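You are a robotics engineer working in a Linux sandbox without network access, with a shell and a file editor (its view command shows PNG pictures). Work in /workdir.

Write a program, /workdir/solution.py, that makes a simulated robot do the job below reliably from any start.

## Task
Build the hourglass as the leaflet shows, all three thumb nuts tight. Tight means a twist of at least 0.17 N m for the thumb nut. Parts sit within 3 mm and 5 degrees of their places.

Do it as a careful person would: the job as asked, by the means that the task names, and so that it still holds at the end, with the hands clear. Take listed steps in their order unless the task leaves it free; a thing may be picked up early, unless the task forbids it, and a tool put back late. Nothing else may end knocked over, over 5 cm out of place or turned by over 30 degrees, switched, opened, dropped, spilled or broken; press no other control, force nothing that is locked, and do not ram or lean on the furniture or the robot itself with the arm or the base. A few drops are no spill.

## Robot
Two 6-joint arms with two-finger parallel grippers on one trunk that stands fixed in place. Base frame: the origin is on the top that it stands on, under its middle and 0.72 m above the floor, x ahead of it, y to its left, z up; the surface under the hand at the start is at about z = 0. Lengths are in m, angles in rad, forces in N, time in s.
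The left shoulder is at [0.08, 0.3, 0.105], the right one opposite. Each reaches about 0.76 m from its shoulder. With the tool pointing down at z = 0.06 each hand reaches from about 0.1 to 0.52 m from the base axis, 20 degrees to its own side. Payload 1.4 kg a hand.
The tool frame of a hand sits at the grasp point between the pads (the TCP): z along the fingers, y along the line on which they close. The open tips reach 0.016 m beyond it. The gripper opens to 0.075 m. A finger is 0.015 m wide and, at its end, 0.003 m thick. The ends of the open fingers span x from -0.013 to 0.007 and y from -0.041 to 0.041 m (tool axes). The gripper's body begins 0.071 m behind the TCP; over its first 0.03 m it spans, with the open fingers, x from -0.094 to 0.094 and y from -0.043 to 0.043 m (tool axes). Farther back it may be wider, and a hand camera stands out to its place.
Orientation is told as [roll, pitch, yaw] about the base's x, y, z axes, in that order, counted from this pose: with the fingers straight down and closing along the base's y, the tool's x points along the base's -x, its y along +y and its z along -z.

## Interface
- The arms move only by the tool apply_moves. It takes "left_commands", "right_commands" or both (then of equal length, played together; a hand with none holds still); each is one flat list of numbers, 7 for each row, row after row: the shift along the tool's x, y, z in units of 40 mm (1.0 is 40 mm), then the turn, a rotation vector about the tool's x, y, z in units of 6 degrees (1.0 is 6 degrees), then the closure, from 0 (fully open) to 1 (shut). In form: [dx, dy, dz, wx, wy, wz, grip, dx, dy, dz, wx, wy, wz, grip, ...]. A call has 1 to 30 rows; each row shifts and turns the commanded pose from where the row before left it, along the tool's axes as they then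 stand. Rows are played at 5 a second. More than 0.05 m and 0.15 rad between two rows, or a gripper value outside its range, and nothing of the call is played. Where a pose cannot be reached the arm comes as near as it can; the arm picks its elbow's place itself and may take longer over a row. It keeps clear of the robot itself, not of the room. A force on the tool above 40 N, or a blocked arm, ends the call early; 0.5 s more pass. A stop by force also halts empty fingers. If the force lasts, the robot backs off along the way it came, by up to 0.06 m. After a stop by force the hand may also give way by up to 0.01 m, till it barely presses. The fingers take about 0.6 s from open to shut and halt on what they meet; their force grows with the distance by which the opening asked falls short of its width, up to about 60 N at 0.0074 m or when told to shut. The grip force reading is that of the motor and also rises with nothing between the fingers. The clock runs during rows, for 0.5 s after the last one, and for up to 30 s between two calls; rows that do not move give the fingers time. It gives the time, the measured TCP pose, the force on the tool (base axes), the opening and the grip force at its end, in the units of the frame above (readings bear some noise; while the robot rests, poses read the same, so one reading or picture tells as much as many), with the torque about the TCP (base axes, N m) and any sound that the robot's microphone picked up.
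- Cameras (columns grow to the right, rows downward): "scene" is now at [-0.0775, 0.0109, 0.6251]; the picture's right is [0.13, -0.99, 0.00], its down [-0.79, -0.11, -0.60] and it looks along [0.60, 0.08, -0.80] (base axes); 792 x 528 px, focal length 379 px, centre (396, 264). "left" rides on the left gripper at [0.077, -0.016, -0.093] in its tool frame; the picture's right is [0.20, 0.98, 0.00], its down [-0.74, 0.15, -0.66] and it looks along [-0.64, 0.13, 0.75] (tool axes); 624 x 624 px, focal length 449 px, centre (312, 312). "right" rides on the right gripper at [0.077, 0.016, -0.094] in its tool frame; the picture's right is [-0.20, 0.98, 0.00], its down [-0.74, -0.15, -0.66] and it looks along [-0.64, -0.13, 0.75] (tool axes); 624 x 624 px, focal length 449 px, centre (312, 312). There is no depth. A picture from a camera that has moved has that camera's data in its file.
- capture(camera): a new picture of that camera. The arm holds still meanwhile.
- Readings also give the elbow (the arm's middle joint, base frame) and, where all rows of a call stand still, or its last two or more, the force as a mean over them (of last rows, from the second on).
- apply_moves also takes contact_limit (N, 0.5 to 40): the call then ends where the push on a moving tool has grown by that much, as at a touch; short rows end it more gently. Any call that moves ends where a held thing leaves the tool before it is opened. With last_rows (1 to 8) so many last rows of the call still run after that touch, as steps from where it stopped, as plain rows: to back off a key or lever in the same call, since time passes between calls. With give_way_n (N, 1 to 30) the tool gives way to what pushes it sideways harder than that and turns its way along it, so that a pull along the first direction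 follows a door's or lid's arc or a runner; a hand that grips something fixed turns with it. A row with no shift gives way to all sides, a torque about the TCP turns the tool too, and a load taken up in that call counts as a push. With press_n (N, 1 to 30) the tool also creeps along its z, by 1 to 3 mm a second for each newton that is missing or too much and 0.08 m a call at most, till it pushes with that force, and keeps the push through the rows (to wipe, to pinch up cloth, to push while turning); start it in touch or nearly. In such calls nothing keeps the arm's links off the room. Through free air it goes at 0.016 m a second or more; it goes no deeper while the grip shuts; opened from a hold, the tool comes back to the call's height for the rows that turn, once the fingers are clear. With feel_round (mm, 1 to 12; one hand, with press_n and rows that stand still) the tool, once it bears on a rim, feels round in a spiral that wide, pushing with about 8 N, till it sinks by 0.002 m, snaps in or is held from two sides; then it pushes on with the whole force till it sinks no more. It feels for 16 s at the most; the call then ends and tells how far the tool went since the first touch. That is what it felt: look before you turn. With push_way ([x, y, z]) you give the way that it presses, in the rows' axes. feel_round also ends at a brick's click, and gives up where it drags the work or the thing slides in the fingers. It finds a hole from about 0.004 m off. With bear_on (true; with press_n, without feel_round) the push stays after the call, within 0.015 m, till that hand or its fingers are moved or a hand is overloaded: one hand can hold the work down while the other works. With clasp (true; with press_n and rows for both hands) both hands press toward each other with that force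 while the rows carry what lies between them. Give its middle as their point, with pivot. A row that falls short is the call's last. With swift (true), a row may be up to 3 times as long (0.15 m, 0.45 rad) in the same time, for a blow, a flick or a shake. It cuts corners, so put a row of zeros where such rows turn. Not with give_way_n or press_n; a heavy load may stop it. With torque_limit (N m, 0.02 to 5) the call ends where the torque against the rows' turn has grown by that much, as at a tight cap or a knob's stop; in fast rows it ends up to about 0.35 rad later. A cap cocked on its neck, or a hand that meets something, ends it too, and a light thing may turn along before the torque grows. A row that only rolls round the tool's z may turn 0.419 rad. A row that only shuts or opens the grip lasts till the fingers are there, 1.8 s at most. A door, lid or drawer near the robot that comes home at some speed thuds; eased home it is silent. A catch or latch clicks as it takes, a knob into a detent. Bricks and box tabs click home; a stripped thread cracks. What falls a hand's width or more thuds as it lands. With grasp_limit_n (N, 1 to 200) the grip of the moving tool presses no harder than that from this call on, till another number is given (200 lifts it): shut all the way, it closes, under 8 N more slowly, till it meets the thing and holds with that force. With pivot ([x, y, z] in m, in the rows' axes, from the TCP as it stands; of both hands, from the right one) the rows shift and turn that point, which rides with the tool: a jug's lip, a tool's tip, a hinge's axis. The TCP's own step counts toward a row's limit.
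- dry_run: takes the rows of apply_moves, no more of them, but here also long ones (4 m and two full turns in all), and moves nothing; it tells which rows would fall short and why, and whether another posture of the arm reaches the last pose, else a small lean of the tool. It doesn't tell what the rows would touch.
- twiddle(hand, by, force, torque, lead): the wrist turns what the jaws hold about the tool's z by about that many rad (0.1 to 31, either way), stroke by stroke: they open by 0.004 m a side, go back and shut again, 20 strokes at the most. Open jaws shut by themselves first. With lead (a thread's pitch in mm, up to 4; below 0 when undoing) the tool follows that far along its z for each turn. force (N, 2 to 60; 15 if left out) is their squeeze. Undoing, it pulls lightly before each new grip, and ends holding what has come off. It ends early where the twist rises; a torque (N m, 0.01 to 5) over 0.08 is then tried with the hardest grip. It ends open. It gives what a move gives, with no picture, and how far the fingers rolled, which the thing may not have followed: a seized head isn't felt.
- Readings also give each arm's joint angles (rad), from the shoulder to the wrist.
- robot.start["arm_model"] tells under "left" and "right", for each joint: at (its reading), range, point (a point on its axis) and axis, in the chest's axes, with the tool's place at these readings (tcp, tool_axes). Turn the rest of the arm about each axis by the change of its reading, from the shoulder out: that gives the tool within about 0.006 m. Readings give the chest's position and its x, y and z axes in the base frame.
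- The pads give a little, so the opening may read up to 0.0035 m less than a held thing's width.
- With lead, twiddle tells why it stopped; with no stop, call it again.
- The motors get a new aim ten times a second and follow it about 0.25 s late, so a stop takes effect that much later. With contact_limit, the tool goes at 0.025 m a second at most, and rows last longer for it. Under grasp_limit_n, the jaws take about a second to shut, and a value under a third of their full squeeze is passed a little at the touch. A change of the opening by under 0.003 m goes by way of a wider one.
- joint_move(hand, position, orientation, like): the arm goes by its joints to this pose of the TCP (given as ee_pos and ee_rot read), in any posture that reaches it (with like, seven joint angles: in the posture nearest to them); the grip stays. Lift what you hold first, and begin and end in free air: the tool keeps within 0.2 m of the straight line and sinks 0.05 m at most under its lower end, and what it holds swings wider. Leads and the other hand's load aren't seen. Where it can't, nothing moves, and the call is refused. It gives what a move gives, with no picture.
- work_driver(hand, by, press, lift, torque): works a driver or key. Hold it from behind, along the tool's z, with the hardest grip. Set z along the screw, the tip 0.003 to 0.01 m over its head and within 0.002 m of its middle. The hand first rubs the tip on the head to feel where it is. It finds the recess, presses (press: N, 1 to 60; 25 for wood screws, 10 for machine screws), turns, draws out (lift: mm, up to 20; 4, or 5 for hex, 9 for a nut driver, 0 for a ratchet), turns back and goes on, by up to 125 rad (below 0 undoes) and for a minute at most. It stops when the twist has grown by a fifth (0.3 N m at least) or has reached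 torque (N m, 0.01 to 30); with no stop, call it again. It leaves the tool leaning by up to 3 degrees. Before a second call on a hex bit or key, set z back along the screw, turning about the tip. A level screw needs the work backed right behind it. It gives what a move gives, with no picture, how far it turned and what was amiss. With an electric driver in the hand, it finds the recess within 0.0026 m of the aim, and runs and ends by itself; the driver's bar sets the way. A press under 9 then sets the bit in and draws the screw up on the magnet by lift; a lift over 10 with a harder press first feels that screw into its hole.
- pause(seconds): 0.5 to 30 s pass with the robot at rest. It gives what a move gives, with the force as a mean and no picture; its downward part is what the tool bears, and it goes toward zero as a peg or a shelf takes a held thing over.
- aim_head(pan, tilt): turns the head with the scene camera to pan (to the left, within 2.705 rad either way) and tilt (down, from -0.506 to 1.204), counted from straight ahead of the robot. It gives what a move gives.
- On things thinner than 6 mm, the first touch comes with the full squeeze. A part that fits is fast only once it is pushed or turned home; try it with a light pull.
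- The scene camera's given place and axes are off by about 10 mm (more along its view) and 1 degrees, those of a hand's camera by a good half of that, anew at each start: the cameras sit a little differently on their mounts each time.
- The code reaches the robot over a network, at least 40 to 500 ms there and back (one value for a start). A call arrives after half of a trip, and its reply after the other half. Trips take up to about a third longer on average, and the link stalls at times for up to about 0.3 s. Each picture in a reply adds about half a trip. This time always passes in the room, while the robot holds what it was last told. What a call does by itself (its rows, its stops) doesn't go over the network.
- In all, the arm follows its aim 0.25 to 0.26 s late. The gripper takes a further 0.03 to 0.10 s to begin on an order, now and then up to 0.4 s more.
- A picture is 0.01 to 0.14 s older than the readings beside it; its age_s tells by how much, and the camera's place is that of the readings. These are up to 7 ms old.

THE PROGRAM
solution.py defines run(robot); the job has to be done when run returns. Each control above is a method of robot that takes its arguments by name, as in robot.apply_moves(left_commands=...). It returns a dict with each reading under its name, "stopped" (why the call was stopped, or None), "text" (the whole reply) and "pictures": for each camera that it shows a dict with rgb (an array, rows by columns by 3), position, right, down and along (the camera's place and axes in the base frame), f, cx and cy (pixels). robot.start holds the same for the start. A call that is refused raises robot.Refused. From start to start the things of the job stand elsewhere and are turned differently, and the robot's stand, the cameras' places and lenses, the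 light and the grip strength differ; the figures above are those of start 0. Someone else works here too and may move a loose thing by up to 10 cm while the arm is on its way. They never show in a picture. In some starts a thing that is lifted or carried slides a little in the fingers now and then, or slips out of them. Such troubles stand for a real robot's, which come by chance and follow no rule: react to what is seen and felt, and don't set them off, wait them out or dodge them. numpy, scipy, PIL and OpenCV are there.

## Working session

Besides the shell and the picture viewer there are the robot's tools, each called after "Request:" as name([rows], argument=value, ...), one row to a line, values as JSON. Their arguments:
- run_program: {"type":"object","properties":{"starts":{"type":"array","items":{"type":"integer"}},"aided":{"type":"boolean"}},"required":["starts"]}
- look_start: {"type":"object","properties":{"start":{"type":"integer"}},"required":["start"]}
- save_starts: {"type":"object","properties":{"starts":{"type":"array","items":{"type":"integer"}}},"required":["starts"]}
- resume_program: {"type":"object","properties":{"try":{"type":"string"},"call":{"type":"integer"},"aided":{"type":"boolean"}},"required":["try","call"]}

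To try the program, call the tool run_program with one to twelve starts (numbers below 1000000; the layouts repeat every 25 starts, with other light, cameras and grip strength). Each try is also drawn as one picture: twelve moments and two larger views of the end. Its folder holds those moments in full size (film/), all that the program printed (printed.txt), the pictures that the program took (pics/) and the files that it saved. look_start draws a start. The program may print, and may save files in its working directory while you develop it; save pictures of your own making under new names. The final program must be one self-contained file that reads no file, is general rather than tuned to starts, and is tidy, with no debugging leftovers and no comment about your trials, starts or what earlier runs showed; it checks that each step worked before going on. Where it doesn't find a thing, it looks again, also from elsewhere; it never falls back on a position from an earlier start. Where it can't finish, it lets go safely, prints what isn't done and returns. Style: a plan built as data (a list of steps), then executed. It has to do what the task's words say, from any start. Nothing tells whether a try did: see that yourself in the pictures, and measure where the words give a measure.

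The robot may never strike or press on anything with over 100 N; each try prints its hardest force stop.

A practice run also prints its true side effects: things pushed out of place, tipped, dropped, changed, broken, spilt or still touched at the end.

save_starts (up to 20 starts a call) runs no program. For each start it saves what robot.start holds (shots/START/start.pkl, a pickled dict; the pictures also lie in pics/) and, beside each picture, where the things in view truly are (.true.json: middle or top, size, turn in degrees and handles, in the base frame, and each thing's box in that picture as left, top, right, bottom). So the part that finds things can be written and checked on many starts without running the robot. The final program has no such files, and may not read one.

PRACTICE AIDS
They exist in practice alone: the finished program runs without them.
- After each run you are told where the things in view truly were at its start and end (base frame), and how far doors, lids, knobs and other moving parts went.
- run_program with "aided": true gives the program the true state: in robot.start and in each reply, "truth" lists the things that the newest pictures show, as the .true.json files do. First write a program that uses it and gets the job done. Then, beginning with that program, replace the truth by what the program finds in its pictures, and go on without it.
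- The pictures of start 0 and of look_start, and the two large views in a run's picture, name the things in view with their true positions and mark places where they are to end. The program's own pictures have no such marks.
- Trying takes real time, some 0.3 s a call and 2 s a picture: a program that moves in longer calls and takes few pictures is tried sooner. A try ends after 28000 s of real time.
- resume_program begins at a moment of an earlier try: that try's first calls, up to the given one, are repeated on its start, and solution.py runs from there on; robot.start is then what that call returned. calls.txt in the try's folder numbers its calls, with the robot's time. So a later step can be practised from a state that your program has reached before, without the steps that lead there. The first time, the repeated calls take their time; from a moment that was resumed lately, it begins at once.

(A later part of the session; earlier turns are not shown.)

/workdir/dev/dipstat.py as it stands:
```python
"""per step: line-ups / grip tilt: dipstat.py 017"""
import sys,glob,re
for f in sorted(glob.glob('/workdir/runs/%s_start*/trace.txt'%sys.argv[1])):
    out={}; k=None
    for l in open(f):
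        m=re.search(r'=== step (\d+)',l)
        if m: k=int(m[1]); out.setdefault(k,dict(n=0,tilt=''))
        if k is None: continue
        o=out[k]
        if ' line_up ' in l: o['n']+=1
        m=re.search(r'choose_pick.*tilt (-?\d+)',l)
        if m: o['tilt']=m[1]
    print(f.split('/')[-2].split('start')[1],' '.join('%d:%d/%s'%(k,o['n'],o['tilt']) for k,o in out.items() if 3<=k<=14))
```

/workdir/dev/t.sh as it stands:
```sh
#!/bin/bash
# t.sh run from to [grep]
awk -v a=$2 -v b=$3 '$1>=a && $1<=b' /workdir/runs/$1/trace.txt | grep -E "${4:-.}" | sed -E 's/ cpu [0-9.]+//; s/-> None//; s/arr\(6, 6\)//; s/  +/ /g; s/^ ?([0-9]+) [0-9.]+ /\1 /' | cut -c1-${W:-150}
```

Request:
run_program(starts=[86,94,78,77], aided=true)

```text
start 86: the program ran to its end; ended at 692 s after 426 calls; force stops 0; side effects: none; picture: runs/024_start86/film.png
truly, at the start (base frame, m): marble foot middle [0.449, 0.129, 0.092], turned 140.0 degrees; glass bulb middle [0.554, 0.388, 0.027], turned -69.0 degrees; cork ring middle [0.426, 0.325, 0.006], turned -139.0 degrees; cork ring middle [0.242, 0.13, 0.006], turned 61.0 degrees; marble top middle [0.344, -0.008, 0.006], turned -138.0 degrees; brass collar middle [0.505, 0.028, 0.013], turned -170.0 degrees; walnut column middle [0.589, 0.349, 0.067], turned -107.0 degrees; brass collar middle [0.235, 0.22, 0.013], turned 56.0 degrees; walnut column middle [0.572, 0.291, 0.067], turned -107.0 degrees; brass collar middle [0.139, 0.078, 0.013], turned -108.0 degrees; walnut column middle [0.554, 0.234, 0.067], turned -107.0 degrees; thumb nut middle [0.19, 0.058, 0.009], turned -49.0 degrees; thumb nut middle [0.367, 0.214, 0.009], turned 118.0 degrees; thumb nut middle [0.149, 0.006, 0.009], turned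 79.0 degrees; parts board middle [0.61, 0.28, 0.012], turned -107.0 degrees; leaflet middle [0.64, -0.027, 0.133], turned -135.0 degrees
truly, at the end (base frame, m): marble foot middle [0.449, 0.129, 0.092], turned 140.0 degrees; glass bulb middle [0.554, 0.388, 0.027], turned -69.0 degrees; cork ring middle [0.426, 0.325, 0.006], turned -139.0 degrees; cork ring middle [0.242, 0.13, 0.006], turned 61.0 degrees; marble top middle [0.344, -0.008, 0.006], turned -138.0 degrees; brass collar middle [0.505, 0.028, 0.013], turned -170.0 degrees; walnut column middle [0.589, 0.35, 0.067], turned -107.0 degrees; brass collar middle [0.432, 0.177, 0.031], turned 96.0 degrees; walnut column middle [0.262, 0.272, 0.059], turned 130.0 degrees; brass collar middle [0.417, 0.09, 0.031], turned 163.0 degrees; walnut column middle [0.432, 0.177, 0.102], turned -117.0 degrees; thumb nut middle [0.19, 0.058, 0.009], turned -49.0 degrees; thumb nut middle [0.367, 0.214, 0.009], turned 118.0 degrees; thumb nut middle [0.149, 0.006, 0.009], turned 79.0 degrees; leaflet middle [-0.135, -0.515, 0.133], turned -135.0 degrees
Stopped: the walnut column doesn't go on. Not done: put a column on rod 2.
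step 9 calls 426 t 692 cpu 42 retries 1

start 94: the program ran to its end; ended at 320 s after 233 calls; force stops 0; side effects: none; picture: runs/024_start94/film.png
truly, at the start (base frame, m): marble foot middle [0.414, 0.147, 0.092], turned 92.0 degrees; glass bulb middle [0.507, 0.471, 0.076], turned 125.0 degrees; cork ring middle [0.242, 0.376, 0.006], turned -57.0 degrees; cork ring middle [0.366, 0.319, 0.006], turned 51.0 degrees; marble top middle [0.214, -0.103, 0.006], turned -135.0 degrees; brass collar middle [0.222, 0.215, 0.013], turned -104.0 degrees; walnut column middle [0.624, 0.405, 0.067], turned -153.0 degrees; brass collar middle [0.28, 0.306, 0.013], turned 122.0 degrees; walnut column middle [0.571, 0.377, 0.067], turned -153.0 degrees; brass collar middle [0.259, 0.084, 0.013], turned -44.0 degrees; walnut column middle [0.518, 0.35, 0.067], turned -153.0 degrees; thumb nut middle [0.259, 0.169, 0.009], turned 26.0 degrees; thumb nut middle [0.187, 0.072, 0.009], turned -157.0 degrees; thumb nut middle [0.175, 0.142, 0.009], turned 52.0 degrees; leaflet middle [0.554, -0.034, 0.133], turned -134.0 degrees
truly, at the end (base frame, m): marble foot middle [0.414, 0.147, 0.092], turned 92.0 degrees; glass bulb middle [0.507, 0.471, 0.076], turned 125.0 degrees; cork ring middle [0.242, 0.376, 0.006], turned -57.0 degrees; cork ring middle [0.366, 0.319, 0.006], turned 51.0 degrees; marble top middle [0.214, -0.103, 0.006], turned -135.0 degrees; brass collar middle [0.222, 0.215, 0.013], turned -104.0 degrees; walnut column middle [0.625, 0.406, 0.067], turned -153.0 degrees; brass collar middle [0.363, 0.144, 0.031], turned 137.0 degrees; walnut column middle [0.363, 0.145, 0.102], turned 133.0 degrees; brass collar middle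 [0.438, 0.192, 0.031], turned -92.0 degrees; walnut column middle [0.438, 0.192, 0.102], turned 148.0 degrees; thumb nut middle [0.259, 0.169, 0.009], turned 26.0 degrees; thumb nut middle [0.187, 0.072, 0.009], turned -157.0 degrees; thumb nut middle [0.175, 0.142, 0.009], turned 52.0 degrees; leaflet middle [0.554, -0.034, 0.133], turned -134.0 degrees
The hourglass is built.
step 9 calls 233 t 320 cpu 19 retries 0

start 78: the program ran to its end; ended at 428 s after 268 calls; force stops 0; side effects: none; picture: runs/024_start78/film.png
truly, at the start (base frame, m): marble foot middle [0.396, 0.142, 0.092], turned -129.0 degrees; glass bulb middle [0.475, 0.387, 0.076], turned 29.0 degrees; cork ring middle [0.391, 0.322, 0.006], turned -102.0 degrees; marble top middle [0.18, -0.062, 0.006], turned -145.0 degrees; brass collar middle [0.279, 0.006, 0.013], turned -124.0 degrees; walnut column middle [0.59, 0.307, 0.067], turned -137.0 degrees; brass collar middle [0.161, 0.104, 0.013], turned -153.0 degrees; walnut column middle [0.546, 0.266, 0.067], turned -137.0 degrees; brass collar middle [0.357, -0.038, 0.013], turned -46.0 degrees; walnut column middle [0.502, 0.225, 0.067], turned -137.0 degrees; thumb nut middle [0.288, 0.215, 0.009], turned 49.0 degrees; thumb nut middle [0.239, 0.039, 0.009], turned 64.0 degrees; thumb nut middle [0.086, 0.031, 0.009], turned -148.0 degrees; parts board middle [0.573, 0.237, 0.012], turned -137.0 degrees; leaflet middle [0.573, -0.068, 0.133], turned -135.0 degrees; faux plant middle [0.704, 0.456, 0.105], turned -135.0 degrees
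truly, at the end (base frame, m): marble foot middle [0.396, 0.142, 0.092], turned -129.0 degrees; glass bulb middle [0.475, 0.387, 0.076], turned 29.0 degrees; cork ring middle [0.568, 0.449, 0.006], turned -150.0 degrees; cork ring middle [0.391, 0.322, 0.006], turned -102.0 degrees; marble top middle [0.18, -0.062, 0.006], turned -145.0 degrees; brass collar middle [0.279, 0.006, 0.013], turned -124.0 degrees; walnut column middle [0.588, 0.307, 0.067], turned -137.0 degrees; brass collar middle [0.349, 0.124, 0.031], turned -94.0 degrees; walnut column middle [0.349, 0.124, 0.102], turned 153.0 degrees; brass collar middle [0.404, 0.193, 0.031], turned 33.0 degrees; walnut column middle [0.405, 0.193, 0.102], turned -165.0 degrees; thumb nut middle [0.288, 0.215, 0.009], turned 49.0 degrees; thumb nut middle [0.239, 0.039, 0.009], turned 64.0 degrees; thumb nut middle [0.086, 0.031, 0.009], turned -148.0 degrees; leaflet middle [0.573, -0.068, 0.133], turned -135.0 degrees
The hourglass is built.
step 9 calls 268 t 428 cpu 23 retries 0

start 77: the program ran to its end; ended at 266 s after 134 calls; force stops 0; side effects: none; picture: runs/024_start77/film.png
truly, at the start (base frame, m): marble foot middle [0.47, 0.15, 0.092], turned -45.0 degrees; glass bulb middle [0.745, 0.26, 0.076], turned -124.0 degrees; cork ring middle [0.302, 0.406, 0.006], turned 11.0 degrees; cork ring middle [0.403, 0.381, 0.006], turned 156.0 degrees; marble top middle [0.133, 0.115, 0.006], turned -67.0 degrees; brass collar middle [0.365, 0.319, 0.013], turned -114.0 degrees; walnut column middle [0.627, 0.364, 0.067], turned -152.0 degrees; brass collar middle [0.378, -0.16, 0.013], turned 85.0 degrees; walnut column middle [0.575, 0.336, 0.067], turned -152.0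 degrees; brass collar middle [0.291, 0.264, 0.013], turned 164.0 degrees; walnut column middle [0.522, 0.307, 0.067], turned -152.0 degrees; thumb nut middle [0.398, 0.042, 0.009], turned -43.0 degrees; thumb nut middle [0.298, 0.174, 0.009], turned -174.0 degrees; thumb nut middle [0.283, 0.095, 0.009], turned -123.0 degrees; parts board middle [0.594, 0.301, 0.012], turned -152.0 degrees; leaflet middle [0.601, -0.037, 0.133], turned -134.0 degrees
truly, at the end (base frame, m): marble foot middle [0.47, 0.15, 0.092], turned -45.0 degrees; glass bulb middle [0.745, 0.26, 0.076], turned -124.0 degrees; cork ring middle [0.302, 0.406, 0.006], turned 11.0 degrees; cork ring middle [0.403, 0.381, 0.006], turned 156.0 degrees; marble top middle [0.133, 0.115, 0.006], turned -67.0 degrees; brass collar middle [0.506, 0.186, 0.031], turned -95.0 degrees; walnut column middle [0.627, 0.364, 0.067], turned -152.0 degrees; brass collar middle [0.378, -0.16, 0.013], turned 85.0 degrees; walnut column middle [0.575, 0.336, 0.067], turned -152.0 degrees; brass collar middle [0.263, 0.307, 0.01], turned 58.0 degrees; walnut column middle [0.522, 0.307, 0.067], turned -152.0 degrees; thumb nut middle [0.398, 0.042, 0.009], turned -43.0 degrees; thumb nut middle [0.298, 0.174, 0.009], turned -174.0 degrees; thumb nut middle [0.283, 0.095, 0.009], turned -123.0 degrees
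Stopped: the left arm was stopped: stopped in row 9 (left hand): the held thing left the tool; the commanded pose is now the measured one. Not done: put a colla
step 6 calls 134 t 266 cpu 15 retries 1
```

```bash
cd /workdir; python3 dev/dipstat.py 024; W=130 dev/t.sh 024_start86 200 330 "===|watch|dip|is_on|PRINT|look (left|right).*colu|line |travel" | sed -n 1,90p
```

```text
77 5:2/42 6:0/42
78 5:1/42 6:2/42 8:1/45 9:1/45
86 5:1/42 6:1/42 8:1/27 9:8/45
94 5:1/42 6:1/42 8:1/27 9:1/45
200 travel [-0.17 0.658 0.906 1.106 -0.66 -0.879] 0.038 calls 3
201 look left plan bulb(0,2,-2 t86/90) colu(1,1,0) colu(1,2,0)
205 look left boar(2,2,-0) plan(2,-2,0) bulb(-0,2,-2 t86/90) colu(1,1,0) colu(1,1,1)
209 look left colu(1,1,0)
216 look left boar(3,1,-0) plan(2,-2,0) bulb(-0,2,-2 t86/90) colu(1,1,0) colu(1,0,0)
219 travel [-0.669 0.145 1.316 1.018 -0.463 -0.514] calls 3
220 look left foot(2,1,-0) leaf(7,1,0) boar(3,1,-0) colu(1,1,2) colu(1,1,-1)
221 watch left [0.418 0.091 0.184]
225 travel [ 0.387 -0.104 1.81 0.628 -0.761 -1.979] calls 4
226 look left foot(2,1,-0) colu(1,1,-1) colu(0,1,2)
227 look right foot(2,1,-0) coll(1,1,-0) coll(1,2,-0) colu(1,1,-1) colu(3,2,1)
227 line 6.247 [-5.9 1.6 -1.4 -0. 0. 0. ]
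230 look left foot(2,1,-0) colu(1,1,-1) colu(2,1,1 t2/2)
231 look right foot(2,1,-0) coll(1,1,-0) coll(1,2,-0) colu(1,1,-1) held?(2,1,1 t2/2)
231 line 1.812 [ 0.7 1.6 -0.3 -0.4 -0.1 0.2]
239 look left foot(2,1,-0) colu(1,1,-1) colu(2,1,1 t2/3)
240 look right foot(3,4,-0) coll(2,4,-0) coll(2,5,-0) colu(2,4,-1) held?(2,1,1 t2/3)
240 line 7.594 [ 2.3 7.2 -0.1 -0.5 -0.2 0.2]
246 look left foot(3,4,-0) colu(2,3,-0) colu(2,3,2 t4/4)
247 look right foot(3,4,-0) coll(2,4,-0) coll(2,5,-0) colu(3,4,2) held?(2,4,2 t4/4)
247 line 4.832 [ 0.8 -4.7 -0.4 -0.9 -0.2 0.3]
251 look left foot(3,4,-0) colu(2,4,1) colu(2,4,2 t1/2)
252 look right foot(3,5,-0) coll(2,5,-0) coll(2,5,-0) colu(2,5,1) held?(2,4,2 t1/2)
252 line 0.5951 [ 0.4 -0.2 -0.1 -0.3 -0.1 0.1]
253 dip [0. 0.] 0.006 -0.002049 [-0.001 0.037 0. -0. -0.002 -0.001]
255 look left foot(3,5,-0) colu(2,5,0) colu(2,4,2)
256 look right foot(3,5,-0) coll(3,5,-0) coll(2,6,0) colu(3,5,0) held?(2,5,2)
256 line 1.687 [ 0.8 0.3 -1.4 -0.3 -0. 0.1]
264 look left foot(3,5,-0) colu(2,5,0) colu(1,4,2 t2/2)
265 look right foot(4,7,-0) coll(3,7,-0) coll(4,8,0) colu(3,7,1) held?(1,4,2 t2/2)
265 line 2.087 [-0.4 1.9 -0.7 -0.4 0. 0.1]
267 look left foot(4,7,-0) colu(3,7,1) colu(2,5,3 t3/3)
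268 look right foot(4,7,-0) coll(3,7,-0) coll(4,8,0) colu(3,7,1) held?(2,5,3 t3/3)
268 line 3.535 [-0.6 -3.4 0.1 -0.6 -0.1 0.1]
272 look left foot(4,7,-0) colu(3,7,1) colu(2,5,3 t2/2)
273 look right foot(4,7,-0) coll(3,7,-0) coll(3,8,0) colu(3,7,3) held?(2,6,3 t3/2)
273 line 0.7747 [ 0.2 -0.5 0. -0.5 -0.1 0.1]
274 dip [0. 0.] 0.006 -0.002885 [-0.001 0.043 -0.002 0.001 -0. -0. ]
278 look left foot(4,7,-0) colu(3,7,2) colu(2,5,4 t2/2)
279 look right foot(4,7,-0) coll(3,8,-1) coll(3,8,0) colu(3,7,2) held?(2,5,4 t2/2)
279 line 2.273 [-0.7 -0.1 -2.1 -0.4 0.1 0.1]
283 look left foot(4,7,-0) colu(3,7,2) colu(2,5,5 t3/2)
284 look right foot(4,7,-0) coll(3,8,-1) coll(3,9,1) colu(3,7,3) held?(2,6,5 t3/2)
284 line 1.107 [-0.6 0.5 -0.6 -0.5 -0. 0.1]
285 dip [0. 0.] 0.006 -0.004587 [ 0.001 0.045 0. 0.001 0.003 -0. ]
287 look left foot(4,7,-0) colu(3,7,3) colu(1,5,5 t3/2)
288 look right foot(4,8,-0) coll(3,8,-1) coll(3,9,1) colu(3,7,3) held?(1,6,6 t3/2)
288 line 1.831 [-0.4 1.5 -0.8 -0.5 0. 0.1]
290 look left foot(4,8,-0) colu(3,7,3) colu(1,6,5 t3/3)
291 look right foot(4,8,-0) coll(3,8,-1) coll(3,9,1) colu(3,7,3) held?(1,6,5 t3/3)
291 line 1.012 [-0. -0.1 -0.7 -0.7 0. 0.1]
292 dip [0.001 0. ] 0.006 -0.004985 [ 0.001 0.046 0.002 0. 0.004 -0.002]
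293 PRINT the walnut column doesn't go on; trying again
301 travel [-1.43 -0.15 1.3 1.45 0. 0. ] calls 4
301 === step 9 put a column on rod 2
303 travel [-0.656 0.138 1.338 1. -0.477 -0.526] calls 2
304 look left foot(4,8,-0) leaf(7,3,0) boar(2,3,-0) plan colu(0,6,5) colu(3,7,3)
305 watch left [0.421 0.098 0.183]
309 travel [ 0.407 -0.087 1.797 0.611 -0.747 -1.961] calls 4
310 look left foot(4,8,-0) colu(3,7,3) colu(0,5,6)
311 look right foot(4,8,-0) coll(3,8,-1) coll(3,9,1) colu(3,7,3) held?(0,5,6)
311 line 5.442 [-0.8 5.3 -1. -0. 0.1 -0. ]
315 look left foot(4,8,-0) colu(3,7,3) colu(-1,5,5 t2/1)
316 look right foot(4,8,-0) coll(3,8,-1) coll(3,9,1) colu(3,7,2) held?(-1,5,5 t2/1)
316 line 1.158 [-0.9 0.3 -0.6 -0.3 0.2 0. ]
317 dip [0. 0.] 0.006 -0.004909 [ 0.002 0.043 0.006 -0.001 0.003 -0.006]
319 look left foot(4,8,-0) colu(3,7,2) colu(-0,6,5 t2/1)
320 look right foot(4,8,-0) coll(3,8,-1) coll(3,9,1) colu(3,7,3) held?(-0,6,5 t2/1)
320 line 6.631 [-6.4 1.3 -1. -0.3 0.3 0. ]
328 look left foot(4,8,-0) colu(3,7,2) colu(-1,6,4 t7/6)
329 look right foot(4,11,-0) coll(4,11,-1) coll(4,12,1) colu(3,10,2) held?(-1,6,4 t7/6)
329 line 8.142 [ 1. 7.9 -0.4 -1.5 -0. 0.7]
```

```bash
cd /workdir; W=170 dev/t.sh 024_start77 85 134 | cut -c1-170
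```

```text
85 look right foot(7,-8,-0) coll(7,-9,2 t2/2)
85 line 1.131 [-0.6 -0.3 -0.8 -0.4 0.1 0.2]
86 dip [0. 0.] 0.006 0.001881 [-0.001 0.021 0.002 -0.004 0.001 -0.004]
87 dip [0. 0.] 0.01 0.005866 [ 0.001 0.021 0.004 -0.008 0.003 -0.004]
88 dip [0. 0.] 0.013 0.009417 [ 0.001 0.021 0.004 -0.011 0.003 -0.005]
89 look left foot(7,-8,-0) coll(8,-9,2 t3/3)
90 look right foot(7,-8,-0) coll(7,-9,2 t3/3)
90 is_on [ -0.12 0.283 157.225] 8.775
90 note_threaded collar collar
96 travel [-1.43 -0.15 1.3 1.45 0. 0. ] calls 6
98 glide arr(1, 4, 4) 0.011 calls 2
98 release left collar
99 open_to 0.0316 calls 1
101 withdraw calls 2
101 locate collar collar
102 look left foot(7,-8,-0) leaf(8,-10,0) bulb(10,-12,0)
102 view left [0.514 0.177 0.03 ] 0.2 collar [[0.344 0.243 0.236]]
104 travel [-0.115 0.361 1.331 1.214 0.306 1.943] None calls 2
105 look left foot(8,-9,-0) leaf(8,-11,0) coll(9,-9,1 t3/0) nut(7,-7,0) colu(10,-9,0) nut(6,-6,0) coll(3,-7,-1)
105 === step 6 put a collar on rod 2
105 pick_up collar
105 choose_pick World [collar,collar] collar False -> <3.7 left [300. 258. 12.] tilt 42> calls 0
105 take left collar Grip <0.6 >
106 open_to 0.04 calls 1
107 restart calls 1
109 travel [ 0.174 -0.248 2.24 0.995 0.719 1.337] 0.04 calls 4
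110 look left foot(8,-9,-0) leaf(8,-11,0) coll(9,-10,-1 t3/0) nut(7,-7,0) !coll(63,-58,-1) nut(6,-6,0) coll(3,-8,-1) nut(6,-9,0)
110 view left [0.3 0.258 0.012] 0.25 collar
112 travel [-0.097 -0.273 2.021 1.271 0.17 1.289] None calls 2
113 look left foot(8,-9,-0) top(6,-4,0) leaf coll(9,-10,-1 t3/0) nut(7,-7,0) nut(6,-7,0) coll(3,-8,-1) nut(6,-9,0)
113 forget collar calls 0
113 discover collar [247. 311. 13.](10,-5,-0)
113 PRINT the brass collar was not where it had been seen; trying again
113 recover collar
114 withdraw calls 1
114 === step 6 put a collar on rod 2
114 pick_up collar
114 choose_pick World [collar,collar] collar False -> <3.8 left [247. 311. 13.] tilt 42> calls 0
114 take left collar Grip <0.8 >
116 travel [ 0.524 -0.402 2.337 1.206 0.733 1.571] 0.04 calls 2
117 look left foot(8,-10,-0) top(7,-4,-0) leaf bulb(11,-15,0) coll(10,-11,-1 t3/0) nut(8,-8,0) colu(11,-11,0) coll(11,-6,-0) nut(7,-7,0) coll(3,-9,-1) nut(7,-10,0)
119 glide P[245.1 314.9 49.1] 0.022 calls 2
119 settle P[245.1 314.9 47.6] [0.245 0.315 0.048] -> True calls 0
120 look left foot(8,-10,-0) top(7,-4,-0) leaf coll(10,-11,-1 t3/0) nut(8,-8,0) colu(11,-11,0) coll(11,-6,-0) nut(7,-7,0) coll(3,-9,-1) nut(7,-10,0)
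122 glide P[245.3 314.9 31.2] 0.007 calls 2
122 settle P[245.3 314.9 29.7] [0.245 0.315 0.03 ] -> True calls 0
123 look left coll(11,-6,-0)
124 settle P[245.3 314.8 29.7] [0.245 0.315 0.03 ] -> True calls 1
125 shut 35 calls 1 gap 19.9
127 STOPPED apply_moves stopped in row 9 (left hand): the held thing left the tool; the commanded pose is now the measured one
128 restart calls 1
128 glide P[245.7 314.7 69.1] 0.011 -> EXC calls 3
128 PRINT Stopped: the left arm was stopped: stopped in row 9 (left hand): the held thing left the tool; the commanded pose is now the measured one. Not done: put a colla
128 let_go 
128 set_down left Places
130 travel [-1.22 0.19 1.854 0.57 -0.537 -0.722] calls 2
134 travel [ 1.43 -0.15 1.3 1.45 0. 0. ] calls 4
```

```bash
cd /workdir; ls; ls runs 2>/dev/null | tail -20; wc -l src/*; df -h /workdir | tail -1; cat solution.py
```

```text
build
dev
pics
runs
shots
solution.py
src
start0
tmp
022_start81
022_start85
022_start86
022_start87
022_start90
022_start92
022_start94
022_start95
023_start77
023_start78
023_start79
023_start85
023_start86
023_start92
023_start94
023_start95
024_start77
024_start78
024_start86
024_start94
    37 src/00_head.py
   142 src/10_geometry.py
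   250 src/20_shapes.py
    71 src/30_kinematics.py
   280 src/40_vision.py
   191 src/50_estimate.py
   165 src/60_arm.py
   362 src/70_world.py
   131 src/80_room.py
   221 src/82_motion.py
   333 src/85_grasp.py
   210 src/90_scout.py
   568 src/92_skills.py
    57 src/95_plan.py
  3018 total
/dev/vda        252G  2.3G   79G   3% /
import sys, os
sys.path.insert(0, '/workdir/dev')
import harness
def run(robot):
    hg = harness.load(); hg.TRIES = 2; hg.SECOND_TRIES = hg.SECOND_TRIES[:4]
    harness.run(robot, hg, steps=[0,1,5,8,9] if 0 else [0,1,5,6,8,9])
```

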